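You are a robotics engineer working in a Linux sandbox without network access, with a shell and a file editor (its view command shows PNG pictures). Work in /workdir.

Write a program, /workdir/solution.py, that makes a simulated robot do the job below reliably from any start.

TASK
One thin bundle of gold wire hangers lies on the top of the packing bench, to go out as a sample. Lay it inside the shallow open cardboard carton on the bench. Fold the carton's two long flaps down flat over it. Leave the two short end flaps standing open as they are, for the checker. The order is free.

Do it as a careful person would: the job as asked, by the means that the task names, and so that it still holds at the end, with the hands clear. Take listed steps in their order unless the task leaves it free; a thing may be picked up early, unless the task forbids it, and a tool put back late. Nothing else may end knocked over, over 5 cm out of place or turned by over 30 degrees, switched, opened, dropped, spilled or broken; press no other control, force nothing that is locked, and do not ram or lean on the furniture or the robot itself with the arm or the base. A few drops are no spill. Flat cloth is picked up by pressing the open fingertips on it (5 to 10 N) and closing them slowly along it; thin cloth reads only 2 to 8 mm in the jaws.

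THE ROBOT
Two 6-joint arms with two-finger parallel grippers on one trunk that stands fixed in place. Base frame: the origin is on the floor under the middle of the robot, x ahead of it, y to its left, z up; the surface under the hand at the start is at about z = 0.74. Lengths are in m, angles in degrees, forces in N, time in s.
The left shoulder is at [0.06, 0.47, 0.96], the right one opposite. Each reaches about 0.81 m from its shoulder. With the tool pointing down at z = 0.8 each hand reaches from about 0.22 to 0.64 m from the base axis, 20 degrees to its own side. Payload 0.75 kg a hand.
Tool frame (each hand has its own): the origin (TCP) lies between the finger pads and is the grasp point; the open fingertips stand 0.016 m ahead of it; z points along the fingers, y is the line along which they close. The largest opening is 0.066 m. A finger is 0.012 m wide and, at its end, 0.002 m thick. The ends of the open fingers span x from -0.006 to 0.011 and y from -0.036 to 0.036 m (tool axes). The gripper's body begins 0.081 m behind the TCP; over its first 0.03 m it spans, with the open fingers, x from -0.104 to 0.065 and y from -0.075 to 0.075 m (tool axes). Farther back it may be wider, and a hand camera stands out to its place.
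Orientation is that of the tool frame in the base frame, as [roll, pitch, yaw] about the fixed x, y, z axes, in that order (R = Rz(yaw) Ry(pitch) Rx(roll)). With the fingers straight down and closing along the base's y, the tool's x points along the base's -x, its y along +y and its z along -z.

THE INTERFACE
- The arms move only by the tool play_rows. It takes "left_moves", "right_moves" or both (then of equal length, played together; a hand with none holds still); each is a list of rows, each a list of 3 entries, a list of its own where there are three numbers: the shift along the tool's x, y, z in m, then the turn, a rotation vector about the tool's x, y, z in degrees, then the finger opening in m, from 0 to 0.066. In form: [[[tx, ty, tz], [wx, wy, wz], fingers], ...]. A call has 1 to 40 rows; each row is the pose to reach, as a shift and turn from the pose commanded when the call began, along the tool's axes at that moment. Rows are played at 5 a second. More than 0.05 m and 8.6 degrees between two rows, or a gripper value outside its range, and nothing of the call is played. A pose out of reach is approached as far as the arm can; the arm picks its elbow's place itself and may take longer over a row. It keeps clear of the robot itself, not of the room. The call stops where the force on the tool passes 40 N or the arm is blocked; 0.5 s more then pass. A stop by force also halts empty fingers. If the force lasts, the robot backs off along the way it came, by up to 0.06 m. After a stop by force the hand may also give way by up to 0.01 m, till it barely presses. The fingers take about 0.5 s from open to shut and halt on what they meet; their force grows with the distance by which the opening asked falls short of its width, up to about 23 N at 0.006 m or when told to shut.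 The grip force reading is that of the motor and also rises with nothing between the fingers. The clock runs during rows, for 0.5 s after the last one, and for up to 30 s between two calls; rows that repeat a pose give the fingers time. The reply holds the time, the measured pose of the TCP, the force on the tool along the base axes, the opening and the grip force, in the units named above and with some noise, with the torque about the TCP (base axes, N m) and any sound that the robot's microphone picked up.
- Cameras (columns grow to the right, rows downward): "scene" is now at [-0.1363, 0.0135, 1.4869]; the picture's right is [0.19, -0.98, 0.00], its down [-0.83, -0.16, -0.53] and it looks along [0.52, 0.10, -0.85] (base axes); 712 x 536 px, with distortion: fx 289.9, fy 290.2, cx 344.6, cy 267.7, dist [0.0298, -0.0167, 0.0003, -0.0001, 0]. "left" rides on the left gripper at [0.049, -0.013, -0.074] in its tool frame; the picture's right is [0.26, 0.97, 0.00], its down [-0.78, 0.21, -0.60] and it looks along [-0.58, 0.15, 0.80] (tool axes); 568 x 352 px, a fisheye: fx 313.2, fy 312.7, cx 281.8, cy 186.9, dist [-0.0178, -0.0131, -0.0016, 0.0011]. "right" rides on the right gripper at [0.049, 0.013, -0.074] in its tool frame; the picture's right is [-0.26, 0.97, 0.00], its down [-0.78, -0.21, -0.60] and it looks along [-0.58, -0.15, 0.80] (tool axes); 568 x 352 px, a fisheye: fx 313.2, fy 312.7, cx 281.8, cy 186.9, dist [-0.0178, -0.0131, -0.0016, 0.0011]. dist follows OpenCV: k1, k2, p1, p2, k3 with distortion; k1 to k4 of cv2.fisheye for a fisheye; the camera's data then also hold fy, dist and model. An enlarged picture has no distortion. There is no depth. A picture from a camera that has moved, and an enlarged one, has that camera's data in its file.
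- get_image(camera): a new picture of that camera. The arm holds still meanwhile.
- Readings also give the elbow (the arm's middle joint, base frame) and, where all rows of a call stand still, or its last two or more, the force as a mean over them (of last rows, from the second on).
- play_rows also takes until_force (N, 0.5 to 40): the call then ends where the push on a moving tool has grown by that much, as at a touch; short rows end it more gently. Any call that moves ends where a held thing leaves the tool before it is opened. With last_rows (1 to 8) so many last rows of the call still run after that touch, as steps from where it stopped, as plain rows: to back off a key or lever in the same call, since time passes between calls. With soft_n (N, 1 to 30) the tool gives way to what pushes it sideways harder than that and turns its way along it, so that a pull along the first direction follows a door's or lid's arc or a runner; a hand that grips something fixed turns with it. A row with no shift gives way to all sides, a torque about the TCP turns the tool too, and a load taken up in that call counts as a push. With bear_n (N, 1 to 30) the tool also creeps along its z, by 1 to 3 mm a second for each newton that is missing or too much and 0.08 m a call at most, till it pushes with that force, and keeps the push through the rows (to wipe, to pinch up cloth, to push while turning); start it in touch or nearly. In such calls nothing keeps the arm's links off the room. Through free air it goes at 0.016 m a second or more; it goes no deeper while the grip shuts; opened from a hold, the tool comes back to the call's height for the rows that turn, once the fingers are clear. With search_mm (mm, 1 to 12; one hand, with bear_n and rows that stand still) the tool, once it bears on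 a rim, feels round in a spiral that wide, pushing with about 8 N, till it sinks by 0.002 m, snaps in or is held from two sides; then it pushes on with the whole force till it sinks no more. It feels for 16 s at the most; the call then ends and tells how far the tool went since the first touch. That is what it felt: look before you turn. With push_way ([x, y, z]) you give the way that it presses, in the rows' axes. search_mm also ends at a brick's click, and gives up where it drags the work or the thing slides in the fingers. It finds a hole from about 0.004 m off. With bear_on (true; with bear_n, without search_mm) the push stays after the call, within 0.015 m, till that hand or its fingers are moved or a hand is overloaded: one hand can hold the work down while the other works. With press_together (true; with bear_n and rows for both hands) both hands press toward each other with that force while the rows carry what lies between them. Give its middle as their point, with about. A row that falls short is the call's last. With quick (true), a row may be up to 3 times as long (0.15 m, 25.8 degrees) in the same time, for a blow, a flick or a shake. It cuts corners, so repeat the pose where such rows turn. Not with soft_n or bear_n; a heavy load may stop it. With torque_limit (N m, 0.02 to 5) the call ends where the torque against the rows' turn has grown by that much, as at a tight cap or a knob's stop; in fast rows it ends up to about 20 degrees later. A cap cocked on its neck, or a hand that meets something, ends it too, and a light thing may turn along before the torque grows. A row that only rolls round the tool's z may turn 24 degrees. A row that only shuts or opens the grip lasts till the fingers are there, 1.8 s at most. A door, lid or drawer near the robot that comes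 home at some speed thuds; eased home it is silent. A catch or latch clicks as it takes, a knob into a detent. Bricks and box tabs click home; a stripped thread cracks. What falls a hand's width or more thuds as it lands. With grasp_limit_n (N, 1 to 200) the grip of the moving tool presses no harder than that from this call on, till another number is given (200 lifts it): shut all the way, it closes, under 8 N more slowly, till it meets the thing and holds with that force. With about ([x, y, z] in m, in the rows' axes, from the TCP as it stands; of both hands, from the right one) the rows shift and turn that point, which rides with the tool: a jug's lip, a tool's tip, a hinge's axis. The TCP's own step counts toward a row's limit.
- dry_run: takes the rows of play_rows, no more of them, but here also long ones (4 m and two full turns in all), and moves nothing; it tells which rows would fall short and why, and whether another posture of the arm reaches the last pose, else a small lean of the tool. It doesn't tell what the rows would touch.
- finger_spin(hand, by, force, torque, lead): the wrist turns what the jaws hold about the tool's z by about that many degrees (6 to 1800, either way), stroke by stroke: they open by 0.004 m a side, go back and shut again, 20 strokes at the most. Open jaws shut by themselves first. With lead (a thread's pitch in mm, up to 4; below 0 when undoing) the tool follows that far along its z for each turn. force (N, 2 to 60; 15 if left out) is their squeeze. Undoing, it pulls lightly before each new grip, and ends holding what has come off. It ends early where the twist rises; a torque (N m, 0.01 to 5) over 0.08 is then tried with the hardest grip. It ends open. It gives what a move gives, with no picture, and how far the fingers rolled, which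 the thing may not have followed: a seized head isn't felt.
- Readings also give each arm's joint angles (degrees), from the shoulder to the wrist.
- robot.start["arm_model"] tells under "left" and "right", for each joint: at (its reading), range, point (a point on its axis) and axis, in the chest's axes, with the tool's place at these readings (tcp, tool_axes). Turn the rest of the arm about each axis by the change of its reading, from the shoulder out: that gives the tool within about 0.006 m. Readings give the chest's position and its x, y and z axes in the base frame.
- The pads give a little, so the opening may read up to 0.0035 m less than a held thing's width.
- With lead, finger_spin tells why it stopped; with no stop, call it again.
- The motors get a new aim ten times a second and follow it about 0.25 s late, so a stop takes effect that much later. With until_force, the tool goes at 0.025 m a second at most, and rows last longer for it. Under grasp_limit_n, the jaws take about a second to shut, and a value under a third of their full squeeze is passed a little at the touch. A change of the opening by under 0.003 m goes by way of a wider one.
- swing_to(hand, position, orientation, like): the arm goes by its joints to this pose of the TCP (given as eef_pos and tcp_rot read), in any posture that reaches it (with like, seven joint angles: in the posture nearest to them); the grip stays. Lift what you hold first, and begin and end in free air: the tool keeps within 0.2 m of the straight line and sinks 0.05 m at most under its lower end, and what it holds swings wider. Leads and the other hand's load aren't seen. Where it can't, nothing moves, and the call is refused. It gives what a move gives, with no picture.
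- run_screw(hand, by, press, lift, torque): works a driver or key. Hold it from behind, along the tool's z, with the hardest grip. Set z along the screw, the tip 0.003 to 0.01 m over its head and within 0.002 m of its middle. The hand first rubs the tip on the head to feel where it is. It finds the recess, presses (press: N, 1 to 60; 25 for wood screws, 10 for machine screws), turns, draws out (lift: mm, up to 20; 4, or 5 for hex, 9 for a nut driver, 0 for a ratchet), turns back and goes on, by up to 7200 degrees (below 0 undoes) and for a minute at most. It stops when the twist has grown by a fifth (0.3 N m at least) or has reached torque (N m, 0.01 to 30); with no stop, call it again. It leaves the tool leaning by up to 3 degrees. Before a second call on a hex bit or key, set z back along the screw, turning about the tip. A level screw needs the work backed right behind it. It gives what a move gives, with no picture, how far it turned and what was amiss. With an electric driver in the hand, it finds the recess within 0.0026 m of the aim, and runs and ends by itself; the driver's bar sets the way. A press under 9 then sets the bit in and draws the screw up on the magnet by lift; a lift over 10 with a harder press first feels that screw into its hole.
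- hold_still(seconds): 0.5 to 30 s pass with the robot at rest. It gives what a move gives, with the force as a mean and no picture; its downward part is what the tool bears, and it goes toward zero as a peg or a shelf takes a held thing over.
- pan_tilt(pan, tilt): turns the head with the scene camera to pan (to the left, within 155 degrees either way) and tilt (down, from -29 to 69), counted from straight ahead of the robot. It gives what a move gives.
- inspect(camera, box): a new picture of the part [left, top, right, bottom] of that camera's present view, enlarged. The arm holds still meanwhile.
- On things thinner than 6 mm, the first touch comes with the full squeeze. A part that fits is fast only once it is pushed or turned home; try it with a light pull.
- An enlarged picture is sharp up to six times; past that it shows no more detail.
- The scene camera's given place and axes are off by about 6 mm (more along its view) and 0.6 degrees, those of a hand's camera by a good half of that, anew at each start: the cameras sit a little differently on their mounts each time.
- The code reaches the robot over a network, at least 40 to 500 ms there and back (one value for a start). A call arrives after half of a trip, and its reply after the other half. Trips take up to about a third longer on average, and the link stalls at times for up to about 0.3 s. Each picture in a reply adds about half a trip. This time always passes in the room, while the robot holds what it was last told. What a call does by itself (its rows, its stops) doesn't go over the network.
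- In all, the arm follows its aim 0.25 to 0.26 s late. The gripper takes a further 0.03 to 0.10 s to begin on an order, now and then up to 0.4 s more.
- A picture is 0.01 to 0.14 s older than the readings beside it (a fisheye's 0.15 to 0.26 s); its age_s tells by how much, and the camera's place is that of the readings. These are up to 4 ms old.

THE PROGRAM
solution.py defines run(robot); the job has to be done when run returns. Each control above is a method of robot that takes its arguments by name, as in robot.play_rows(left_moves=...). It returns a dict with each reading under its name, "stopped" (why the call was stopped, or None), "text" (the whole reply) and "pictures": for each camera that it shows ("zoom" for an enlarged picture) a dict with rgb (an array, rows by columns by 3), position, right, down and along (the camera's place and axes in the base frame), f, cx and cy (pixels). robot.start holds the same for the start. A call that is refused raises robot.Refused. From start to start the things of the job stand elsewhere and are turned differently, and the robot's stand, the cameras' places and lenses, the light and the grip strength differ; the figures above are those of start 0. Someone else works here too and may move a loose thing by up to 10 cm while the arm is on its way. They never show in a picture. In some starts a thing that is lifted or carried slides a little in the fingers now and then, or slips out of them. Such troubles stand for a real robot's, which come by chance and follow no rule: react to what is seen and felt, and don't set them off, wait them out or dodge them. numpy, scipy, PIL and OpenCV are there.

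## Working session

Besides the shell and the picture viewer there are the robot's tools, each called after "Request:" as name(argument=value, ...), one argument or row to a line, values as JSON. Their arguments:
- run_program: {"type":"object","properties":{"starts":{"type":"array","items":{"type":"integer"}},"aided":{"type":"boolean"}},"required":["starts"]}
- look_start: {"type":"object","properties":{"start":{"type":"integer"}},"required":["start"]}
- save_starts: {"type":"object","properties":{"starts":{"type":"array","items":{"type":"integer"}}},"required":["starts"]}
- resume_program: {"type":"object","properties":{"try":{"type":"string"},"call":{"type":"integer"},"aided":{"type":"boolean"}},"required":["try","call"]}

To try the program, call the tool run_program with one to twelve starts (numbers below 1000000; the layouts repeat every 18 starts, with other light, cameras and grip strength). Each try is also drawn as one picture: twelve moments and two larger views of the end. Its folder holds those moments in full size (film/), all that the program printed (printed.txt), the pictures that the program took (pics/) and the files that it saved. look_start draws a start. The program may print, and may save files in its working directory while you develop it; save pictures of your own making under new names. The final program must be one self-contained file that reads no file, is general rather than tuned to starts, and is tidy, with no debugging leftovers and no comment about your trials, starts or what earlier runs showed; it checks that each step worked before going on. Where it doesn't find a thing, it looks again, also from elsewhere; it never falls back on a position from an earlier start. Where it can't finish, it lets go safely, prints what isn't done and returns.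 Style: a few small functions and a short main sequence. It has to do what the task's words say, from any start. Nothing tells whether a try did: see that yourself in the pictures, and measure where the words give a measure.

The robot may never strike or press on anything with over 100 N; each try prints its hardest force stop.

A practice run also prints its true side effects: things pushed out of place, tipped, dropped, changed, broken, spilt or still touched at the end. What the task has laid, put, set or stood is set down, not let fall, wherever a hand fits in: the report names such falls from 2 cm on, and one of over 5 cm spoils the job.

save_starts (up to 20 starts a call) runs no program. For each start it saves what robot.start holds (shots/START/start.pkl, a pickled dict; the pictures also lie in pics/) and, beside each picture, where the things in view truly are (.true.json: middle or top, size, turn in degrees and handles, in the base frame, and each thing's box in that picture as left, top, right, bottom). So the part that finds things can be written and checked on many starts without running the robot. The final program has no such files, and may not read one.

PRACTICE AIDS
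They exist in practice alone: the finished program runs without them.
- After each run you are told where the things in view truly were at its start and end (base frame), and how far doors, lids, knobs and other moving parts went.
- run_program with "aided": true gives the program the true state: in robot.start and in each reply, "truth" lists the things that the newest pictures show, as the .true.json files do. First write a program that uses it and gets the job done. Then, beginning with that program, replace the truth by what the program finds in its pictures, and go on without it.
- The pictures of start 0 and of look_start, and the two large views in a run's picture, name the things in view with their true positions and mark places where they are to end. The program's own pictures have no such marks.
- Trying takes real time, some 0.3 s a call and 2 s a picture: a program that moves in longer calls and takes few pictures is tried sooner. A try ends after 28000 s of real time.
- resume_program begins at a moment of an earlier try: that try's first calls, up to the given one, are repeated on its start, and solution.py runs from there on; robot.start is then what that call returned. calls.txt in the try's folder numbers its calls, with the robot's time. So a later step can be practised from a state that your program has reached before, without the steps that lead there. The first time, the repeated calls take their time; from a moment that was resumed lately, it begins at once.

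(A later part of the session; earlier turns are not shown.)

```bash
cd /workdir; cat dev/sol.py
```

```text
"""Lay the bundle of gold hangers in the open carton and fold its two long flaps over it.

The left hand lifts the bundle and passes it to the right hand, which reaches the carton.
Both things are found by fitting their shapes to the colours in the pictures.

Lengths are in m, angles in degrees. A "state" is x, y, z, roll, pitch, yaw in the base frame;
the carton's state goes on with the angles of its four flaps (0 upright, 90 flat).
The bundle's frame: x along its bottom bar, y toward its hook, origin in its middle.
The carton's frame: x along its length, origin in its middle, level with the long hinges.
"""
import itertools

import cv2
import numpy as np
from numpy.linalg import inv, norm
from scipy.spatial.transform import Rotation

RNG = np.random.default_rng(0)


class Setback(Exception):
    """A step did not work."""


# ---------------------------------------------------------------- geometry

def pose(x=0, y=0, z=0, roll=0, pitch=0, yaw=0):
    """A 4x4 pose; arrays give a stack of them."""
    state = np.stack(np.broadcast_arrays(x, y, z, roll, pitch, yaw), -1).astype(float)
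    matrix = np.tile(np.eye(4), state.shape[:-1] + (1, 1))
    matrix[..., :3, 3] = state[..., :3]
    matrix[..., :3, :3] = Rotation.from_euler('xyz', state[..., 3:], degrees=True).as_matrix()
    return matrix


def rotation(frame):
    return Rotation.from_matrix(frame[:3, :3])


def state_of(frame):
    return np.r_[frame[:3, 3], rotation(frame).as_euler('xyz', degrees=True)]


def place(states, points):
    """Points of a thing, in the base frame, for one state or for many."""
    frames = pose(*states.T[:6])
    return points @ frames[..., :3, :3].swapaxes(-1, -2) + frames[..., None, :3, 3]


def unit(vectors):
    return vectors / norm(vectors, axis=-1, keepdims=True)


def ramp(values, low, high):
    return np.clip((values - low) / (high - low), 0, 1)


# ---------------------------------------------------------------- shapes

def wire_model():
    """Points along the middle of the bundled wires, and the wires' direction at each."""
    half = np.array([(0, 24), (13, 13), (30, 3), (189, -71), (193, -75), (195, -80),
                     (195, -85), (192, -90), (187, -92.5), (0, -92.5)])
    hook = [(0, 24), (0, 46)] + [(0.5 + 20 * np.sin(a), 72 - 20 * np.cos(a))
                                 for a in np.radians(range(45, 300, 40))]
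    points, directions = [], []
    for line in (half, half * [-1, 1], hook):
        line = np.pad(line, ((0, 0), (0, 1))) / 1000
        for a, b in zip(line, line[1:]):
            count = max(1, round(norm(b - a) / 0.008))
            points += [a + (b - a) * (k + 0.5) / count for k in range(count)]
            directions += [unit(b - a)] * count
    return np.array(points), np.array(directions)


WIRE, WIRE_DIRECTION = wire_model()
WIRE_HALF_WIDTH, WIRE_HALF_HEIGHT = 0.0032, 0.012
BENCH = 0.74
HINGE_HEIGHT = 0.077
HINGE_Y, FLAP_LENGTH = 0.103, 0.097
LYING = -0.056  # the middle of a bundle that lies on the carton's floor, in the carton's frame
BODY = np.array(list(itertools.product((-0.2125, 0.2125), (-0.105, 0.105), (-HINGE_HEIGHT, -0.002))))
FLAPS = [  # outward direction, middle of the hinge, half width, length
    ((0, 1, 0), (0, HINGE_Y, 0), 0.2085, FLAP_LENGTH),
    ((0, -1, 0), (0, -HINGE_Y, 0), 0.2085, FLAP_LENGTH),
    ((1, 0, 0), (0.2105, 0, -0.005), 0.1, 0.095),
    ((-1, 0, 0), (-0.2105, 0, -0.005), 0.1, 0.095)]


def carton_corners(states):
    """For each state, the eight corners of the body and then four for each flap."""
    parts = [np.tile(BODY, (len(states), 1, 1))]
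    for angle, (outward, hinge, half, length) in zip(np.radians(states.T[6:]), FLAPS):
        along = np.cross(outward, (0, 0, half))
        up = length * (np.outer(np.cos(angle), (0, 0, 1)) - np.outer(np.sin(angle), outward))
        parts.append(hinge + np.stack([0 * up + along, up + along, up - along, 0 * up - along], 1))
    return place(states, np.concatenate(parts, 1))


# ---------------------------------------------------------------- pictures

def project(picture, points):
    axes = np.array([picture['right'], picture['down'], picture['along']])
    rays = (points - picture['position']) @ axes.T
    if picture.get('model') == 'fisheye':
        radius = np.hypot(rays[..., 0], rays[..., 1]) + 1e-9
        angle = np.arctan2(radius, rays[..., 2])
        scale = angle * np.polyval([*picture['dist'][::-1], 1], angle ** 2) / radius
    else:
        scale = 1 / np.maximum(rays[..., 2], 1e-3)
    focal = [picture['f'], picture.get('fy', picture['f'])]
    return rays[..., :2] * scale[..., None] * focal + [picture['cx'], picture['cy']]


def sample(image, pixels):
    return cv2.remap(image, pixels.astype(np.float32), None, cv2.INTER_LINEAR,
                     borderMode=cv2.BORDER_REPLICATE)


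def log_colours(picture):
    """Logarithms of red, green and blue; the offset undoes the toe of the sRGB curve."""
    smooth = cv2.GaussianBlur(picture['rgb'].astype(np.float32), (0, 0), 0.7)
    return [np.log(channel + 14) for channel in cv2.split(smooth)]


def gold_and_card(picture):
    """How much each pixel looks like gold wire, and how much like cardboard (0 to 1)."""
    r, g, b = log_colours(picture)
    grey = g - b <= max(0.42, np.percentile(g - b, 5))
    grey &= g >= np.median(g[grey])
    red, yellow = (tint - np.median(tint[grey]) for tint in (r - g, g - b))
    gold = ramp(0.45 * yellow - red, 0.02, 0.11) * ramp(red, -0.12, -0.05)
    return gold, ramp(yellow, 0.15, 0.35) * (1 - gold)


def bundle_score(picture, blur, near):
    """A function that rates bundle states close to `near`: gold on the wire and none beside it."""
    gold = cv2.GaussianBlur(gold_and_card(picture)[0], (0, 0), blur)
    rays = WIRE - (inv(pose(*near)) @ [*picture['position'], 1])[:3]
    distance = norm(rays, axis=1)
    across = unit(np.cross(WIRE_DIRECTION, rays))
    edge = WIRE_HALF_WIDTH * norm(across[:, :2], axis=1) + WIRE_HALF_HEIGHT * abs(across[:, 2])
    margin = 1.5 * blur * distance / picture['f']
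    inner, outer = np.maximum(edge - margin, 0), edge + margin
    probes = np.concatenate([WIRE + across * d[:, None] for d in (inner, -inner, outer, -outer)])
    pixels = project(picture, place(near, WIRE))
    weight = (((pixels > 0) & (pixels < gold.shape[::-1])).all(1) + 1e-6) / distance
    weights = np.kron([0.5, 0.5, -0.5, -0.5], weight / weight.sum())
    return lambda states: sample(gold, project(picture, place(states, probes))) @ weights


def carton_score(picture, blur, near):
    """A function that rates carton states: cardboard just inside the outline and none outside."""
    scale = min(1, 1.5 / blur)
    card = cv2.resize(gold_and_card(picture)[1], None, fx=scale, fy=scale, interpolation=cv2.INTER_AREA)
    perimeter = 1.6 * scale * picture['f'] / norm(near[:3] - picture['position'])
    rim = (card - cv2.GaussianBlur(card, (0, 0), 2 * blur * scale)) / (0.8 * blur * scale * perimeter)

    def covered(corners):
        mask = np.zeros(rim.shape, np.uint8)
        for face in (cv2.convexHull(corners[:8]), *corners[8:].reshape(4, 4, 2)):
            cv2.fillConvexPoly(mask, face, 1, shift=4)
        return cv2.mean(rim, mask)[0] * cv2.countNonZero(mask)

    def score(states):
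        pixels = (project(picture, carton_corners(states)) + 0.5) * scale - 0.5
        return np.array([covered(c) for c in (16 * pixels).round().astype(np.int32)])
    return score


def fit(scorer, picture, guess, spread, blurs=(16, 8, 4, 2)):
    """The best state within a few `spread` of the guess, and its score (cross-entropy search)."""
    offset, covariance = np.zeros(len(guess)), np.eye(len(guess))
    for blur in blurs:
        score = scorer(picture, blur, guess + offset * spread)
        for _ in range(8):
            trials = RNG.multivariate_normal(offset, covariance, 200)
            merit = score(guess + trials * spread) - 0.003 * (trials ** 2).sum(1)
            best = trials[np.argsort(-merit)[:25]]
            covariance = (covariance + (best - offset).T @ (best - offset) / len(best)) / 2
            offset = best.mean(0)
        covariance = 2 * covariance + 0.001 * np.eye(len(guess))
    state = guess + offset * spread
    return state, score(state[None])[0]


def track(scorer, picture, guess, tight, wide):
    """Fit close to the guess, unless a place farther off explains the picture clearly better."""
    near = fit(scorer, picture, guess, tight, blurs=(6, 2))
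    far = max((fit(scorer, picture, guess, wide) for _ in range(2)), key=lambda result: result[1])
    return far if far[1] > near[1] + 0.05 else near


def search(scorer, picture, lying, spread):
    """Look over the whole bench for a thing that lies as in the state `lying`."""
    states = np.tile(lying, (20000, 1))
    states[:, [0, 1, 5]] = RNG.uniform((0.2, -0.5, -180), (0.7, 0.8, 180), (len(states), 3))
    score = scorer(picture, 5, np.r_[picture['position'][:2] + [0.1, 0], lying[2:]])
    scores = np.concatenate([score(batch) for batch in np.split(states, 40)])
    fits = [fit(scorer, picture, states[k], spread, blurs=(4, 2)) for k in np.argsort(-scores)[:5]]
    return max(fits, key=lambda result: result[1])[0]


def lies_flat(picture, carton, side):
    """Does a plain face cover this half of the carton and end at the darker gap in the middle?"""
    x, y = np.meshgrid(np.arange(-0.15, 0.15, 0.002), np.arange(-0.002, 0.085, 0.002))
    grid = np.stack([x, side * y, 0 * x + 0.002], -1)
    light = sample(log_colours(picture)[1], project(picture, place(carton, grid)))
    face, gap = light[10:], light[:7]
    return (np.percentile(abs(face[3:] - face[:-3]), 99) < 0.1
            and np.median(face[0] - gap.min(0)) > 0.15)


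# ---------------------------------------------------------------- the robot

HEAD_VIEWS = [(10, 54), (35, 54), (-15, 54), (10, 42)]
OPEN, SHUT = 0.066, 0.0
WRIST_LENGTH, WRIST_REACH = 0.2, 0.585


class Head:
    """The scene camera."""

    def __init__(self, robot):
        self.robot = robot
        self.picture = None

    def look(self, pan, tilt):
        self.robot.pan_tilt(pan=pan, tilt=tilt)
        self.picture = self.robot.get_image(camera='scene')['pictures']['scene']
        return self.picture

    def zoom(self, centre, radius):
        """An enlarged picture of a ball in the room."""
        size = np.array(self.picture['rgb'].shape[1::-1])
        corners = itertools.product((-radius, radius), (-radius, radius), (0,))
        ring = project(self.picture, centre[:3] + np.array(list(corners)) * 0.8)
        box = np.clip([ring.min(0), ring.max(0)], 0, size).astype(int)
        return self.robot.inspect(camera='scene', box=box.ravel().tolist())['pictures']['zoom']


class Arm:
    """One arm. `grasp` is where its hand holds the bundle, in the bundle's frame."""

    def __init__(self, robot, side, shoulder, rest, grasp):
        self.robot, self.side, self.rest, self.grasp = robot, side, rest, grasp
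        self.shoulder = np.array(shoulder)
        self.reading = robot.start
        self.aim, self.opening = self.now, OPEN

    @property
    def now(self):
        return pose(*self.reading[self.side + '_eef_pos'], *self.reading[self.side + '_tcp_rot'])

    @property
    def holding(self):
        return self.opening == SHUT and self.reading[self.side + '_grip_width'] > 0.003

    def stretch(self, frame):
        """The distance from shoulder to wrist with the hand at this pose."""
        return norm((frame @ [0, 0, -WRIST_LENGTH, 1])[:3] - self.shoulder)

    def picture(self):
        self.wait()
        return self.robot.get_image(camera=self.side)['pictures'][self.side]

    def wait(self):
        self.reading = self.robot.hold_still(seconds=0.5)

    def play(self, goal, step, rows=1):
        """Go straight to a pose in one call; tell why it was stopped, if it was."""
        change = inv(self.aim) @ goal
        shift, turn = change[:3, 3], rotation(change).as_rotvec(degrees=True)
        rows = int(np.clip(np.ceil(max(norm(shift) / step, norm(turn) / (250 * step))), rows, 40))
        moves = [[(shift * k / rows).tolist(), (turn * k / rows).tolist(), self.opening]
                 for k in range(1, rows + 1)]
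        self.reading = self.robot.play_rows(**{self.side + '_moves': moves})
        self.aim = self.now if self.reading['stopped'] else goal
        return self.reading['stopped']

    def move(self, goal, step=0.03):
        """Go to a pose. Joint friction alone can trip the force stop, so go on more slowly."""
        held = self.holding
        for slower in (1, 2, 3):
            stopped = self.play(goal, step / slower)
            if held and not self.holding:
                raise Setback('the bundle slipped out of the %s hand' % self.side)
            if not stopped:
                return
        raise Setback('the %s arm is blocked' % self.side)

    def steer(self, goal, step=0.012):
        """Go the rest of the way to a pose, making up for how far the soft arm trails its aim."""
        self.move(goal @ inv(self.now) @ self.aim, step)

    def grip(self, opening):
        self.opening = opening
        self.play(self.aim, 0.01, rows=4)

    def lower(self, limit):
        """Go down in small steps until the hand no longer follows; tell whether it came to rest."""
        for _ in range(round(limit / 0.006)):
            if self.play(pose(z=-0.006) @ self.aim, 0.004) or (self.now - self.aim)[2, 3] > 0.013:
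                return True
        return False

    def park(self):
        self.move(pose(z=max(0.0, 1.0 - self.aim[2, 3])) @ self.aim)
        self.opening = OPEN
        self.move(self.rest)


# ---------------------------------------------------------------- finding the things

BUNDLE_ON_BENCH = np.array([0, 0, BENCH + 0.014, 0, 0, 0])
CARTON_ON_BENCH = np.array([0, 0, BENCH + HINGE_HEIGHT, 0, 0, 0, -20, -20, -30, -30])
BUNDLE_LOOSE = np.array([0.015, 0.015, 0.008, 3, 3, 5])
BUNDLE_TIGHT = np.array([0.005, 0.005, 0.003, 1.5, 1.5, 1.5])
BUNDLE_SWUNG = np.array([0.015, 0.015, 0.015, 8, 14, 7])
CARTON_LOOSE = np.array([0.03, 0.03, 0.005, 0.5, 0.5, 6, 10, 10, 10, 10])
CARTON_TIGHT = np.array([0.006, 0.006, 0.002, 0.2, 0.2, 1.5, 3, 3, 2, 2])
BUNDLE_SEEN, CARTON_SEEN = 0.15, 0.3


def find(head, name, scorer, lying, spread, radius):
    """Search the bench for a thing, turning the head elsewhere as long as it is not seen."""
    for view in HEAD_VIEWS:
        state = search(scorer, head.look(*view), lying, spread)
        state, score = fit(scorer, head.zoom(state, radius), state, spread, blurs=(8, 4, 2))
        if score > 0.3:
            return state
    raise Setback('the %s was not found' % name)


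def follow_carton(picture, carton):
    carton, score = track(carton_score, picture, carton, CARTON_TIGHT, CARTON_LOOSE)
    if score < CARTON_SEEN:
        raise Setback('the carton is not where it stood')
    return carton


def look_at_held(head, arm):
    """The pose of the bundle that hangs in this hand."""
    arm.wait()
    guess = state_of(arm.now @ inv(arm.grasp) @ pose(roll=7))
    state, score = track(bundle_score, head.zoom(guess, 0.3), guess, BUNDLE_LOOSE, BUNDLE_SWUNG)
    if score < BUNDLE_SEEN or not arm.holding:
        raise Setback('the bundle is not seen in the %s hand' % arm.side)
    return pose(*state)


# ---------------------------------------------------------------- the steps

HANDOVER = pose(0.31, 0.01, 1.02, -9, -4, -105)


def take(arm, bundle, back):
    """Home in on the bundle with the hand's camera, from `back` (a shift of the bundle), and grip it."""
    for _ in range(3):
        before = arm.now
        state, score = fit(bundle_score, arm.picture(), state_of(bundle), [0.012] * 3 + [3] * 3)
        if score < 0.2:
            raise Setback('the bundle is not in front of the %s hand' % arm.side)
        bundle = pose(*state)
        above = bundle @ pose(*back) @ arm.grasp
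        if norm((above - before)[:3, 3]) < 0.008:
            break
        arm.steer(above)
    for share in (0.4, 0):
        arm.steer(bundle @ pose(*np.multiply(back, share)) @ arm.grasp)
    arm.grip(SHUT)
    if not arm.holding:
        raise Setback('the %s hand closed on nothing' % arm.side)


def pick_up(head, arm, bundle):
    arm.move(pose(z=0.2) @ bundle @ arm.grasp)
    arm.opening = 0.055
    arm.move(pose(z=0.05) @ bundle @ arm.grasp, 0.02)
    take(arm, bundle, (0, 0, 0.05))
    arm.source = arm.aim
    arm.move(pose(z=0.05) @ arm.aim, 0.012)
    arm.move(pose(z=0.2) @ arm.aim, 0.02)
    if look_at_held(head, arm)[2, 2] < np.cos(np.radians(25)):
        raise Setback('the bundle hangs askew')


def hand_over(head, giver, taker):
    giver.move(HANDOVER @ giver.grasp, 0.02)
    bundle = look_at_held(head, giver)
    back = (0.026, -0.012, 0.053)
    taker.move(bundle @ pose(0.1, -0.012, 0.09) @ taker.grasp)
    taker.move(bundle @ pose(*back) @ taker.grasp, 0.02)
    take(taker, bundle, back)
    giver.grip(0.05)
    giver.move(giver.aim @ pose(z=-0.08))
    giver.park()


def lay_in(head, arm, carton):
    """Lower the bundle bar first, slide the bar to its wall, then let the hook down."""
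    hold = inv(look_at_held(head, arm)) @ arm.now

    def bundle_at(y, height, tilt):
        return pose(*carton[:3], yaw=carton[5] + turn) @ pose(0, y, LYING + height, roll=tilt)

    def cost(turn):
        yaw = (carton[5] + turn + 100 + 180) % 360 - 180
        return arm.stretch(pose(*carton[:2], 1.0, yaw=carton[5] + turn) @ hold) + (abs(yaw) > 130)

    turn = min((0, 180), key=cost)
    arm.move(bundle_at(0.006, 0.245, 15) @ hold, 0.02)
    for height in (0.19, 0.14, 0.10, 0.07):
        arm.wait()
        picture = head.zoom(carton + np.eye(10)[2] * 0.06, 0.38)
        carton = follow_carton(picture, carton)
        state, score = track(bundle_score, picture, state_of(arm.now @ inv(hold)), BUNDLE_TIGHT, BUNDLE_SWUNG)
        if score > BUNDLE_SEEN:
            hold = inv(pose(*state)) @ arm.now
        arm.steer(bundle_at(0.006, height, 15) @ hold)
    for height, tilt in ((0.06, 15), (0.04, 12), (0.02, 6), (0.006, 1)):
        arm.steer(bundle_at(-0.008, height, tilt) @ hold, 0.007)
    arm.lower(0.036)
    arm.grip(0.03)
    arm.park()
    return carton


def check_laid(head, carton):
    picture = head.zoom(carton, 0.38)
    carton = follow_carton(picture, carton)
    fits = [track(bundle_score, picture, state_of(pose(*carton[:6]) @ pose(z=LYING, yaw=turn)),
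                  BUNDLE_TIGHT, BUNDLE_SWUNG) for turn in (0, 180)]
    state, score = max(fits, key=lambda result: result[1])
    top = place(state_of(inv(pose(*carton[:6])) @ pose(*state)), WIRE)[:, 2].max()
    if score < BUNDLE_SEEN or top > -0.02:
        raise Setback('the bundle does not lie on the floor of the carton')
    return carton


def fingertip(arm, point, heading):
    """The pose that puts the shut fingertips at a point, leaning only as much as the reach needs."""
    toward = unit((arm.shoulder - point) * [1, 1, 0])
    for lean in range(45):
        frame = pose(*point)
        frame[:3, :3] = Rotation.from_rotvec(lean * np.cross((0, 0, 1), toward), degrees=True).as_matrix()
        frame = frame @ pose(z=0.016, roll=180, yaw=heading)
        if arm.stretch(frame) < WRIST_REACH:
            break
    return frame


def fold(head, arms, carton, side):
    """Sweep one long flap (side +1 or -1) over with a shut hand and press it flat."""
    index = 6 if side > 0 else 7
    carton = follow_carton(head.zoom(carton, 0.38), carton)
    outside = HINGE_Y + FLAP_LENGTH * np.sin(np.radians(max(10, -carton[index]))) + 0.04

    def cost(choice):
        arm, x = choice
        point = place(carton, np.array([[x, side * outside, 0]]))[0]
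        crowded = max(0, min(point[0] - 0.33, -0.15 - point[1]))  # toward the stacked boxes
        return norm(point - arm.shoulder) + 0.5 * abs(x) + 3 * crowded

    arm, x = min(itertools.product(arms, (-0.14, -0.07, 0, 0.07, 0.14)), key=cost)
    heading = carton[5] + 90 * np.sign(pose(*carton[:6])[:3, 1] @ (arm.shoulder - carton[:3]))
    path = [(x, outside, 0.2), (x, outside, 0.125), (x, outside, 0.055), (x, 0.12, 0.06),
            (0.9 * x, 0.07, 0.06), (0.8 * x, 0.045, 0.04), (0.7 * x, 0.04, 0.012)]
    arm.grip(SHUT)
    for k, point in enumerate(place(carton, np.array(path) * [1, side, 1])):
        arm.move(fingertip(arm, point, heading), 0.03 if k < 2 else 0.015)
    arm.lower(0.048)
    arm.park()
    folded = carton.copy()
    folded[index] = 90
    picture = head.zoom(carton, 0.38)
    folded = follow_carton(picture, folded)
    if not lies_flat(picture, folded, side):
        raise Setback('a long flap does not lie flat')
    return folded


def pack(head, left, right):
    carton = find(head, 'carton', carton_score, CARTON_ON_BENCH, CARTON_LOOSE, 0.38)
    bundle = pose(*find(head, 'bundle', bundle_score, BUNDLE_ON_BENCH, BUNDLE_LOOSE, 0.3))
    arm = min((left, right), key=lambda arm: arm.stretch(bundle @ arm.grasp))
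    if arm.stretch(bundle @ arm.grasp) > WRIST_REACH:
        raise Setback('the bundle is out of reach')
    pick_up(head, arm, bundle)
    if arm is left:
        hand_over(head, left, right)
    return check_laid(head, lay_in(head, right, carton))


def let_go(arm):
    if arm.holding and arm.source is not None:
        arm.move(pose(z=0.25) @ arm.source, 0.02)
        arm.move(pose(z=0.02) @ arm.source, 0.015)
        arm.lower(0.06)
    arm.grip(0.05)
    arm.source = None
    arm.park()


def persist(arms, tries, step, *arguments):
    for left_over in reversed(range(tries)):
        try:
            return step(*arguments)
        except Setback as setback:
            print('Setback:', setback)
            for arm in arms[::-1]:
                let_go(arm)
            if not left_over:
                raise


def run(robot):
    head = Head(robot)
    left = Arm(robot, 'left', (0.06, 0.47, 0.96), pose(0.3, 0.45, 1.08, 180, 0, 180),
               pose(-0.026, 0.005, 0.007, 180, -25, 25))
    right = Arm(robot, 'right', (0.06, -0.47, 0.96), pose(0.2, -0.33, 1.12, 180, 0, 180),
                pose(0.028, 0.004, 0.006, 180, 28, -25))
    arms = (left, right)
    left.source = right.source = None
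    try:
        right.park()
        left.park()
        carton = persist(arms, 4, pack, head, left, right)
        for side in sorted((1, -1), key=lambda side: side * np.sin(np.radians(carton[5]))):
            carton = persist(arms, 2, fold, head, arms, carton, side)
        print('Done.')
    except Setback as setback:
        print('Not done:', setback)
```

```bash
cd /workdir; cat dev/wrap.py; ls runs dev; cut -c1-235 runs/012_start37/dev.txt
```

```text
# ================================================================ DEV LOGGING
import pickle as _pk, sys as _sys, traceback as _tb
np.set_printoptions(suppress=True, linewidth=250)
_F=open('dev.txt','w',buffering=1)
def _p(*a): _F.write(' '.join(map(str,a))+'\n')
_print=print
def print(*a): _print(*a);_p('>>>',*a)
_LOG=[];_FITS=[];_ST={}
def _tr(truth,name):
    out={}
    for t in truth or []:
        if t['name']==name: out.update(t)
    return out
def _tag():
    f=_sys._getframe(2);names=[]
    while f is not None:
        if f.f_code.co_name in('find','look_at_held','take','pick_up','hand_over','lay_in','check_laid','fold','let_go','park','lower','grip','set_down','pack'): names.append(f.f_code.co_name)
        f=f.f_back
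    return '/'.join(n for n in names[::-1] if n!='pack')
def _brief(truth):
    b=_tr(truth,'thin hanger bundle');c=_tr(truth,'sample carton')
    return 'B %s %s tilt %s z%s C %s %s fl %s'%(b.get('centre'),b.get('yaw'),b.get('tilt'),b.get('foot_top_z'),(c.get('centre') or c.get('top') or [0])[:2],c.get('yaw'),[_tr(truth,'sample carton %s flap'%n).get('now') for n in('back','front','right','left')])
class _Proxy:
    def __init__(s,robot): s._r=robot;s.start=robot.start;s.Refused=robot.Refused;s.n=0
    def __getattr__(s,name):
        def call(**kw):
            r=getattr(s._r,name)(**kw);s.n+=1;tag=_tag()
            if 'left_eef_pos' in r: _ST['r']=r
            for k,p in (r.get('pictures') or {}).items():
                p['_k']=len(_LOG)
                _LOG.append(dict(tag=tag,cam=k,pic=p,truth=r.get('truth'),n=s.n,L=pose(*_ST['r']['left_eef_pos'],*_ST['r']['left_tcp_rot']),R=pose(*_ST['r']['right_eef_pos'],*_ST['r']['right_tcp_rot']),fits=[]))
                if r.get('truth'): _p('  #%d pic %s %s %s'%(s.n,k,tag,_brief(r['truth'])))
            _ST['n']=s.n;_ST['tag']=tag
            return r
        return call
_play=Arm.play
def _play2(s,goal,*a,**k):
    st=_play(s,goal,*a,**k);r=s.reading;g=lambda n:r[s.side+'_'+n]
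    _p('#%d t%.0f %s %s at %s err %s %s F %s w %s q %s %s'%(_ST['n'],r['clock'],_ST['tag'],s.side[0],g('eef_pos'),((s.now-goal)[:3,3]*1000).round().astype(int),rotation(s.now@inv(goal)).as_rotvec(degrees=True).round(1),np.round(g('contact_force')).astype(int),g('grip_width'),np.delete(np.round(g('joint angles')),2).astype(int),('STOP '+st) if st else ''),('| '+_brief(r['truth'])) if r.get('truth') and('lay_in' in _ST['tag'] or 'fold' in _ST['tag'] or 'grip' in _ST['tag']) else '')
    return st
Arm.play=_play2
_fit=fit;_track=track;_depth=[0]
def _note(kind,scorer,pic,guess,res):
    if pic is not None and '_k' in pic: _LOG[pic['_k']]['fits'].append((kind,scorer.__name__,guess,res))
    if pic['rgb'].shape[0]!=536: _p('    %s %s score %.2f state %s d %s'%(kind,scorer.__name__[:6],res[1],res[0].round(3),((res[0]-guess)[:6]*[1000,1000,1000,1,1,1]).round(1)))
def fit(scorer,pic,guess,*a,**k):
    res=_fit(scorer,pic,guess,*a,**k)
    if not _depth[0]: _note('fit',scorer,pic,guess,res)
    return res
def track(scorer,pic,guess,*a,**k):
    _depth[0]+=1;res=_track(scorer,pic,guess,*a,**k);_depth[0]-=1
    _note('track',scorer,pic,guess,res)
    return res
_run=run
def run(robot):
    _ST['r']=robot.start
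    try: _run(_Proxy(robot))
    finally: _pk.dump(_LOG,open('log.pkl','wb'))
dev:
base.py
e1.py
e2.py
e3.py
e4.py
e5.py
e6.py
ik.py
lay.py
logs.py
shape.py
sol.py
t.py
t1.py
t2.py
t3.py
t4.py
tv.py
util.py
vc.py
vis.py
wrap.py

runs:
002_start0
003_start0
004_start0
005_start0
005_start5
006_start0
006_start5
007_start0
007_start5
008_start0
009_start0
010_start19
010_start21
010_start23
010_start28
010_start29
010_start30
011_start36
011_start39
012_start37
012_start40
012_start41
012_start46
012_start47
012_start48
#1 t1 park r at [0.2707, -0.1047, 1.0612] err [0 0 0] [ 0.1 -0.  -0. ] F [2 4 4] w 0.0658 q [60 13 73  0 95 60]  
#2 t3 park r at [0.2048, -0.3288, 1.122] err [5 1 2] [ 0.4 -0.  -0.2] F [5 8 7] w 0.0658 q [ 44 -28 105   0 103  44]  
#3 t4 park l at [0.3322, 0.1228, 1.0054] err [0 0 0] [-0.  -0.1 -0.1] F [-2  4 -3] w 0.0659 q [52 17 78  0 86 52]  
#4 t7 park l at [0.3017, 0.4502, 1.0763] err [ 2  0 -4] [-0.6  0.4  0. ] F [11 -1  3] w 0.0659 q [  4 -22 109   1  93   4]  
  #6 pic scene find B [0.378, 0.453, 0.754] -90.0 tilt 0 z[0.74, 0.768] C [0.492, -0.063] -71.0 fl [-10.0, -20.0, None, -30.0]
  #7 pic zoom find B [0.378, 0.453, 0.754] -90.0 tilt 0 z[0.74, 0.768] C [0.492, -0.063] -71.0 fl [-10.0, -20.0, None, -30.0]
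    fit carton score 0.78 state [  0.497  -0.052   0.819   0.356   0.347 108.562 -23.876  -7.974 -29.929 -31.067] d [-3.9  0.9  1.7  0.2 -0.  -0.1]
  #9 pic scene find B [0.378, 0.453, 0.754] -90.0 tilt 0 z[0.74, 0.768] C [0.492, -0.063] -71.0 fl [-10.0, -20.0, None, -30.0]
  #10 pic zoom find B [0.378, 0.453, 0.754] -90.0 tilt 0 z[0.74, 0.768] C [0.492, -0.063] -71.0 fl [-10.0, -20.0, None, -30.0]
    fit bundle score 0.73 state [  0.375   0.462   0.762   0.2     0.478 -89.507] d [-2.2 -3.3  2.6 -0.4  0.7  0.6]
#11 t29 pick_up l at [0.3797, 0.4858, 0.972] err [ 0 -2  3] [-0.6 -0.7 -0.9] F [2 1 5] w 0.0659 q [-18  -8 120  28  67  85]  
#12 t31 pick_up l at [0.3803, 0.4863, 0.8226] err [ 0 -1  3] [-1.2 -0.7 -0. ] F [2 3 5] w 0.055 q [-19  11 132  42  41  64]  
  #14 pic left pick_up/take B [0.378, 0.453, 0.754] -90.0 tilt 0 z[0.74, 0.768] C [0.492, -0.063] -71.0 fl [-10.0, -20.0, None, -30.0]
    fit bundle score 0.68 state [  0.384   0.453   0.767   2.853  -1.275 -88.009] d [ 8.6 -8.8  5.1  2.7 -1.8  1.5]
#15 t35 pick_up/take l at [0.3889, 0.4795, 0.7953] err [ 2 -2  4] [-1.  -0.5 -0.1] F [1 2 6] w 0.055 q [-17  16 133  51  35  56]  
#16 t36 pick_up/take l at [0.3881, 0.4772, 0.7737] err [ 3 -4  4] [-0.8 -0.8 -0.1] F [1 2 6] w 0.055 q [-17  20 133  57  32  48]  
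#17 t38 pick_up/take/grip l at [0.3882, 0.477, 0.7729] err [ 3 -4  3] [-0.9 -0.8  0.2] F [2 1 6] w 0.0068 q [-17  21 134  58  32  48]  | B [0.377, 0.453, 0.754] -90.0 tilt 0 z[0.74, 0.768] C [0.492, -0.063] -71.0 fl [-10.0, -20.0, None
#18 t40 pick_up l at [0.3786, 0.4761, 0.8079] err [ -7  -5 -12] [-1.1  1.6 -0.6] F [  5   2 -18] w 0.0096 q [-17  13 134  46  38  61]  
#19 t41 pick_up l at [0.3834, 0.4765, 0.8518] err [  -2   -4 -168] [-1.2  0.6  0.1] F [0 2 7] w 0.0001 q [-17   6 132  40  44  70] STOP stopped in row 4 (left hand): the held thing left the tool; the commanded pose is now the measured 
>>> Setback: the bundle slipped out of the left hand
#20 t43 let_go/grip r at [0.2022, -0.3318, 1.1207] err [ 2 -2  1] [ 0.4  0.3 -0.3] F [0 2 4] w 0.0497 q [ 44 -29 106   0 103  44]  | B [0.373, 0.449, 0.754] -90.0 tilt 0 z[0.74, 0.768] C [0.492, -0.063] -71.0 fl [-10.0, -20.0, None, -3
#21 t44 let_go/park r at [0.2022, -0.3318, 1.1206] err [ 2 -2  1] [ 0.4  0.3 -0.3] F [0 2 4] w 0.0497 q [ 44 -29 106   0 103  44]  
#22 t45 let_go/park r at [0.2021, -0.3317, 1.1206] err [ 2 -2  1] [ 0.4  0.4 -0.3] F [-1  1 -1] w 0.066 q [ 44 -29 106   1 103  44]  
#23 t46 let_go/grip l at [0.3823, 0.4767, 0.8504] err [-1  0 -1] [0.  0.2 0. ] F [-5 -2  3] w 0.0506 q [-17   6 132  40  44  70]  | B [0.373, 0.449, 0.754] -90.0 tilt 0 z[0.74, 0.768] C [0.492, -0.063] -71.0 fl [-10.0, -20.0, None, -30
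#24 t48 let_go/park l at [0.3843, 0.4764, 0.9864] err [  1   0 -14] [-0.6  2.1  0.3] F [ 2  1 -8] w 0.0506 q [-17  -8 118  28  69  91]  
#25 t52 let_go/park l at [0.3037, 0.4498, 1.0718] err [ 4  0 -8] [-0.2  1.5  0.8] F [7 0 1] w 0.0662 q [  4 -21 109   0  93   5]  
  #27 pic scene find B [0.373, 0.449, 0.754] -90.0 tilt 0 z[0.74, 0.768] C [0.492, -0.063] -71.0 fl [-10.0, -20.0, None, -30.0]
  #28 pic zoom find B [0.373, 0.449, 0.754] -90.0 tilt 0 z[0.74, 0.768] C [0.492, -0.063] -71.0 fl [-10.0, -20.0, None, -30.0]
    fit carton score 0.78 state [  0.496  -0.052   0.82    0.208   0.304 108.628 -23.728  -7.412 -29.798 -31.154] d [-3.7  0.8  1.3  0.1  0.   0. ]
  #30 pic scene find B [0.373, 0.449, 0.754] -90.0 tilt 0 z[0.74, 0.768] C [0.492, -0.063] -71.0 fl [-10.0, -20.0, None, -30.0]
  #31 pic zoom find B [0.373, 0.449, 0.754] -90.0 tilt 0 z[0.74, 0.768] C [0.492, -0.063] -71.0 fl [-10.0, -20.0, None, -30.0]
    fit bundle score 0.73 state [  0.37    0.458   0.762   0.127   0.699 -89.626] d [-2.7 -4.4  3.4 -0.5  0.7  0.5]
#32 t75 pick_up l at [0.3734, 0.4824, 0.9697] err [-1 -1  1] [ 0.3  0.  -0.6] F [0 0 6] w 0.0662 q [-17  -9 121  26  66  87]  
#33 t77 pick_up l at [0.3739, 0.4841, 0.8194] err [-1  0  0] [0.  0.3 0. ] F [2 0 7] w 0.0551 q [-18  11 133  40  40  66]  
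  #35 pic left pick_up/take B [0.373, 0.449, 0.754] -90.0 tilt 0 z[0.74, 0.768] C [0.492, -0.063] -71.0 fl [-10.0, -20.0, None, -30.0]
    fit bundle score 0.67 state [  0.378   0.449   0.767   2.873  -1.235 -88.277] d [ 8.4 -9.3  5.1  2.7 -1.9  1.3]
#36 t81 pick_up/take l at [0.379, 0.4764, 0.8183] err [-2  1 -6] [0.  0.9 0.2] F [ 3  2 -1] w 0.0551 q [-17  11 134  46  38  61]  
  #38 pic left pick_up/take B [0.373, 0.449, 0.754] -90.0 tilt 0 z[0.74, 0.768] C [0.492, -0.063] -71.0 fl [-10.0, -20.0, None, -30.0]
    fit bundle score 0.65 state [  0.378   0.449   0.767   2.499  -1.448 -88.055] d [-0.   0.4 -0.3 -0.4 -0.2  0.2]
#39 t85 pick_up/take l at [0.3821, 0.4757, 0.7996] err [-1  0  0] [0.1 0.2 0.4] F [2 3 6] w 0.0551 q [-17  15 135  52  35  54]  
#40 t86 pick_up/take l at [0.379, 0.473, 0.7711] err [-4 -2 -2] [-0.1  0.6  0.4] F [-7 -2  8] w 0.0551 q [-17  20 135  58  32  48]  
#41 t88 pick_up/take/grip l at [0.38, 0.4739, 0.7707] err [-3 -1 -2] [-0.1  0.6  0.3] F [-6 -3  4] w 0.0069 q [-17  20 134  58  32  48]  | B [0.369, 0.448, 0.754] -90.0 tilt 0 z[0.74, 0.768] C [0.492, -0.063] -71.0 fl [-10.0, -20.0, No
#42 t90 pick_up l at [0.3738, 0.4736, 0.8064] err [ -9  -1 -17] [-0.3  2.7 -0.2] F [  0   0 -20] w 0.0107 q [-17  13 134  46  38  61]  
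#43 t91 pick_up l at [0.3813, 0.4741, 0.8529] err [  -2   -1 -170] [-0.4  1.3  0.4] F [2 1 6] w 0.0 q [-17   6 132  40  44  70] STOP stopped in row 4 (left hand): the held thing left the tool; the commanded pose is now the measured one
>>> Setback: the bundle slipped out of the left hand
#44 t93 let_go/grip r at [0.2021, -0.3318, 1.1208] err [ 2 -2  1] [ 0.5  0.4 -0.4] F [1 3 4] w 0.0499 q [ 44 -29 106   1 103  44]  | B [0.371, 0.446, 0.754] -88.0 tilt 0 z[0.74, 0.768] C [0.492, -0.063] -71.0 fl [-10.0, -20.0, None, -3
#45 t94 let_go/park r at [0.2021, -0.3318, 1.1208] err [ 2 -2  1] [ 0.5  0.4 -0.4] F [0 2 4] w 0.0499 q [ 44 -29 106   1 103  44]  
#46 t95 let_go/park r at [0.2021, -0.3318, 1.1208] err [ 2 -2  1] [ 0.5  0.4 -0.4] F [-1  0  0] w 0.0658 q [ 44 -29 106   1 103  44]  
#47 t96 let_go/grip l at [0.3798, 0.4741, 0.8506] err [-1  0 -2] [ 0.1  0.3 -0. ] F [-5 -1  2] w 0.0499 q [-17   6 132  40  44  70]  | B [0.371, 0.446, 0.754] -88.0 tilt 0 z[0.74, 0.768] C [0.492, -0.063] -71.0 fl [-10.0, -20.0, None, 
#48 t98 let_go/park l at [0.3798, 0.4723, 0.9826] err [ -1  -2 -17] [-0.6  2.2  0.2] F [ 2  1 -9] w 0.0499 q [-17  -8 119  29  69  90]  
#49 t102 let_go/park l at [0.3024, 0.4503, 1.0715] err [ 2  0 -9] [-0.3  1.5  0.8] F [9 0 0] w 0.0658 q [  4 -21 109   0  93   5]  
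  #51 pic scene find B [0.371, 0.446, 0.754] -88.0 tilt 0 z[0.74, 0.768] C [0.492, -0.063] -71.0 fl [-10.0, -20.0, None, -30.0]
  #52 pic zoom find B [0.371, 0.446, 0.754] -88.0 tilt 0 z[0.74, 0.768] C [0.492, -0.063] -71.0 fl [-10.0, -20.0, None, -30.0]
    fit carton score 0.77 state [  0.496  -0.052   0.82    0.303   0.239 108.694 -23.481  -7.444 -29.969 -30.977] d [-2.9  0.3  0.6  0.3  0.1 -0.2]
  #54 pic scene find B [0.371, 0.446, 0.754] -88.0 tilt 0 z[0.74, 0.768] C [0.492, -0.063] -71.0 fl [-10.0, -20.0, None, -30.0]
  #55 pic zoom find B [0.371, 0.446, 0.754] -88.0 tilt 0 z[0.74, 0.768] C [0.492, -0.063] -71.0 fl [-10.0, -20.0, None, -30.0]
    fit bundle score 0.72 state [  0.367   0.453   0.763   0.083   0.379 -87.953] d [-3.  -4.5  3.6 -0.7  1.2  0.9]
#56 t126 pick_up l at [0.3699, 0.4794, 0.9689] err [-1  0 -2] [ 0.4  0.4 -0.6] F [0 0 7] w 0.0658 q [-17 -10 122  26  66  89]  
#57 t128 pick_up l at [0.3703, 0.4802, 0.8198] err [-1  1 -1] [-0.2  0.2  0.3] F [2 1 7] w 0.0548 q [-17  10 134  41  39  67]  
  #59 pic left pick_up/take B [0.371, 0.446, 0.754] -88.0 tilt 0 z[0.74, 0.768] C [0.492, -0.063] -71.0 fl [-10.0, -20.0, None, -30.0]
    fit bundle score 0.68 state [  0.376   0.445   0.767   2.858  -1.311 -86.383] d [ 9.4 -8.2  3.9  2.8 -1.7  1.6]
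#60 t132 pick_up/take l at [0.3743, 0.4723, 0.8184] err [-4  0 -7] [-0.5  1.6  0.1] F [ 9  5 -5] w 0.0548 q [-17  10 136  47  37  63]  
  #62 pic left pick_up/take B [0.371, 0.446, 0.754] -88.0 tilt 0 z[0.74, 0.768] C [0.492, -0.063] -71.0 fl [-10.0, -20.0, None, -30.0]
    fit bundle score 0.65 state [  0.376   0.446   0.767   2.697  -1.456 -86.226] d [-0.   0.5 -0.2 -0.2 -0.1  0.2]
#63 t135 pick_up/take l at [0.3816, 0.4732, 0.8007] err [0 1 0] [-0.1  0.5  0.3] F [0 2 6] w 0.0548 q [-17  14 136  54  33  54]  
#64 t136 pick_up/take l at [0.3779, 0.4718, 0.7731] err [-2  1 -1] [-0.1  0.3  0.2] F [-3  1  7] w 0.0548 q [-17  19 136  61  31  47]  
#65 t138 pick_up/take/grip l at [0.3778, 0.4721, 0.772] err [-2  1 -2] [-0.1  0.5  0.3] F [-6 -2  7] w 0.0067 q [-17  20 136  60  31  47]  | B [0.368, 0.444, 0.754] -89.0 tilt 0 z[0.74, 0.768] C [0.492, -0.063] -71.0 fl [-10.0, -20.0, 
#66 t140 pick_up l at [0.37, 0.4709, 0.8063] err [ -9   0 -17] [-0.2  2.5 -0.3] F [  4  -1 -18] w 0.0097 q [-17  12 136  48  36  61]  
#67 t141 pick_up l at [0.3756, 0.4712, 0.8503] err [  -4    0 -173] [-0.5  1.4  0.4] F [2 2 5] w 0.0 q [-17   5 134  42  42  70] STOP stopped in row 4 (left hand): the held thing left the tool; the commanded pose is now the measured on
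>>> Setback: the bundle slipped out of the left hand
#68 t143 let_go/grip r at [0.2021, -0.3319, 1.121] err [ 2 -2  1] [ 0.7  0.4 -0.5] F [0 3 3] w 0.0501 q [ 43 -29 106   1 103  44]  | B [0.367, 0.442, 0.754] -88.0 tilt 0 z[0.74, 0.768] C [0.492, -0.063] -71.0 fl [-10.0, -20.0, None, -3
#69 t144 let_go/park r at [0.2021, -0.332, 1.121] err [ 2 -2  1] [ 0.6  0.4 -0.5] F [1 2 4] w 0.0501 q [ 43 -29 106   1 103  44]  
#70 t145 let_go/park r at [0.2021, -0.3319, 1.121] err [ 2 -2  1] [ 0.7  0.4 -0.5] F [-2  0  0] w 0.0659 q [ 43 -29 106   1 103  44]  
#71 t146 let_go/grip l at [0.3745, 0.4713, 0.8479] err [-1  0 -2] [0.  0.3 0.2] F [-3 -1  3] w 0.0491 q [-17   5 134  42  42  70]  | B [0.367, 0.442, 0.754] -88.0 tilt 0 z[0.74, 0.768] C [0.492, -0.063] -71.0 fl [-10.0, -20.0, None, -3
#72 t148 let_go/park l at [0.3736, 0.4706, 0.9854] err [ -2  -1 -15] [-0.6  2.1  0. ] F [ 2 -2 -8] w 0.0491 q [-17 -10 120  29  68  92]  
#73 t152 let_go/park l at [0.3032, 0.4501, 1.0696] err [  3   0 -10] [-0.1  2.1  1.1] F [ 4  0 -6] w 0.066 q [  4 -20 109   0  94   6]  
  #75 pic scene find B [0.367, 0.442, 0.754] -88.0 tilt 0 z[0.74, 0.768] C [0.492, -0.063] -71.0 fl [-10.0, -20.0, None, -30.0]
  #76 pic zoom find B [0.367, 0.442, 0.754] -88.0 tilt 0 z[0.74, 0.768] C [0.492, -0.063] -71.0 fl [-10.0, -20.0, None, -30.0]
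    fit carton score 0.77 state [  0.496  -0.052   0.821   0.164   0.206 108.695 -23.665  -7.19  -29.698 -31.096] d [-2.2  0.8 -0.2  0.2  0.1 -0.3]
  #78 pic scene find B [0.367, 0.442, 0.754] -88.0 tilt 0 z[0.74, 0.768] C [0.492, -0.063] -71.0 fl [-10.0, -20.0, None, -30.0]
  #79 pic zoom find B [0.367, 0.442, 0.754] -88.0 tilt 0 z[0.74, 0.768] C [0.492, -0.063] -71.0 fl [-10.0, -20.0, None, -30.0]
    fit bundle score 0.72 state [  0.363   0.449   0.763   0.116   0.57  -87.086] d [-1.7 -3.3  1.7 -0.2  1.4  1. ]
#80 t175 pick_up l at [0.3658, 0.4759, 0.9692] err [-1  0 -1] [ 0.3  0.4 -0.5] F [0 0 7] w 0.066 q [-16 -11 123  26  65  90]  
#81 t178 pick_up l at [0.3672, 0.4769, 0.8195] err [0 1 0] [0.1 0.  0.2] F [2 0 6] w 0.0549 q [-16   9 136  42  37  67]  
  #83 pic left pick_up/take B [0.367, 0.442, 0.754] -88.0 tilt 0 z[0.74, 0.768] C [0.492, -0.063] -71.0 fl [-10.0, -20.0, None, -30.0]
    fit bundle score 0.67 state [  0.373   0.441   0.767   2.883  -1.314 -85.595] d [ 9.1 -8.6  4.7  2.8 -1.9  1.5]
#84 t181 pick_up/take l at [0.3711, 0.4687, 0.8199] err [-1  2 -6] [-0.3  1.3  0.4] F [ 6  3 -1] w 0.0549 q [-16   9 137  48  36  63]  
  #86 pic left pick_up/take B [0.367, 0.442, 0.754] -88.0 tilt 0 z[0.74, 0.768] C [0.492, -0.063] -71.0 fl [-10.0, -20.0, None, -30.0]
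    fit bundle score 0.65 state [  0.373   0.441   0.767   2.525  -1.397 -85.45 ] d [-0.   0.4 -0.6 -0.4 -0.1  0.1]
#87 t184 pick_up/take l at [0.3745, 0.4675, 0.7983] err [-1  1 -1] [-0.1  0.3  0.4] F [2 1 8] w 0.0549 q [-16  13 138  56  32  54]  
#88 t185 pick_up/take l at [0.3711, 0.4653, 0.7716] err [-5 -1 -2] [-0.2  0.6  0.3] F [-8  0  6] w 0.0549 q [-16  19 138  62  30  47]  
#89 t187 pick_up/take/grip l at [0.3717, 0.4653, 0.7714] err [-5 -1 -3] [-0.3  0.6  0.3] F [-7  0  8] w 0.0074 q [-16  19 138  62  30  47]  | B [0.362, 0.439, 0.754] -88.0 tilt 0 z[0.74, 0.768] C [0.492, -0.063] -71.0 fl [-10.0, -20.0,
#90 t189 pick_up l at [0.3657, 0.4654, 0.8067] err [-11  -1 -17] [-0.1  2.6 -0.1] F [  1   1 -18] w 0.0099 q [-15  11 137  48  35  62]  
#91 t190 pick_up l at [0.3732, 0.4663, 0.853] err [  -3    0 -171] [-0.2  1.3  0.5] F [1 1 6] w 0.0005 q [-16   4 135  41  42  73] STOP stopped in row 4 (left hand): the held thing left the tool; the commanded pose is now the measured 
>>> Setback: the bundle slipped out of the left hand
#92 t192 let_go/grip r at [0.2022, -0.3322, 1.1212] err [ 2 -2  1] [ 0.8  0.4 -0.6] F [1 3 4] w 0.05 q [ 43 -29 106   1 103  44]  | B [0.368, 0.438, 0.754] -87.0 tilt 0 z[0.74, 0.768] C [0.492, -0.063] -71.0 fl [-10.0, -20.0, None, -30
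#93 t193 let_go/park r at [0.2022, -0.3322, 1.1211] err [ 2 -2  1] [ 0.8  0.4 -0.6] F [0 3 4] w 0.05 q [ 43 -29 106   1 103  44]  
#94 t194 let_go/park r at [0.2022, -0.3322, 1.1211] err [ 2 -2  1] [ 0.8  0.5 -0.6] F [ 0  2 -1] w 0.066 q [ 43 -29 106   1 103  44]  
#95 t196 let_go/grip l at [0.3723, 0.4662, 0.8507] err [-1  0 -2] [-0.   0.3  0.1] F [-4 -1  3] w 0.0501 q [-16   4 135  41  41  73]  | B [0.368, 0.438, 0.754] -87.0 tilt 0 z[0.74, 0.768] C [0.492, -0.063] -71.0 fl [-10.0, -20.0, None,
#96 t197 let_go/park l at [0.3707, 0.466, 0.9895] err [ -3   0 -10] [-0.5  2.1 -0. ] F [ 3 -1 -8] w 0.0501 q [-16 -12 121  28  68  94]  
#97 t201 let_go/park l at [0.3024, 0.4504, 1.0695] err [  2   0 -11] [-0.2  2.2  0.9] F [ 2  1 -8] w 0.0659 q [  4 -20 109   0  94   5]  
>>> Not done: the bundle slipped out of the left hand
```

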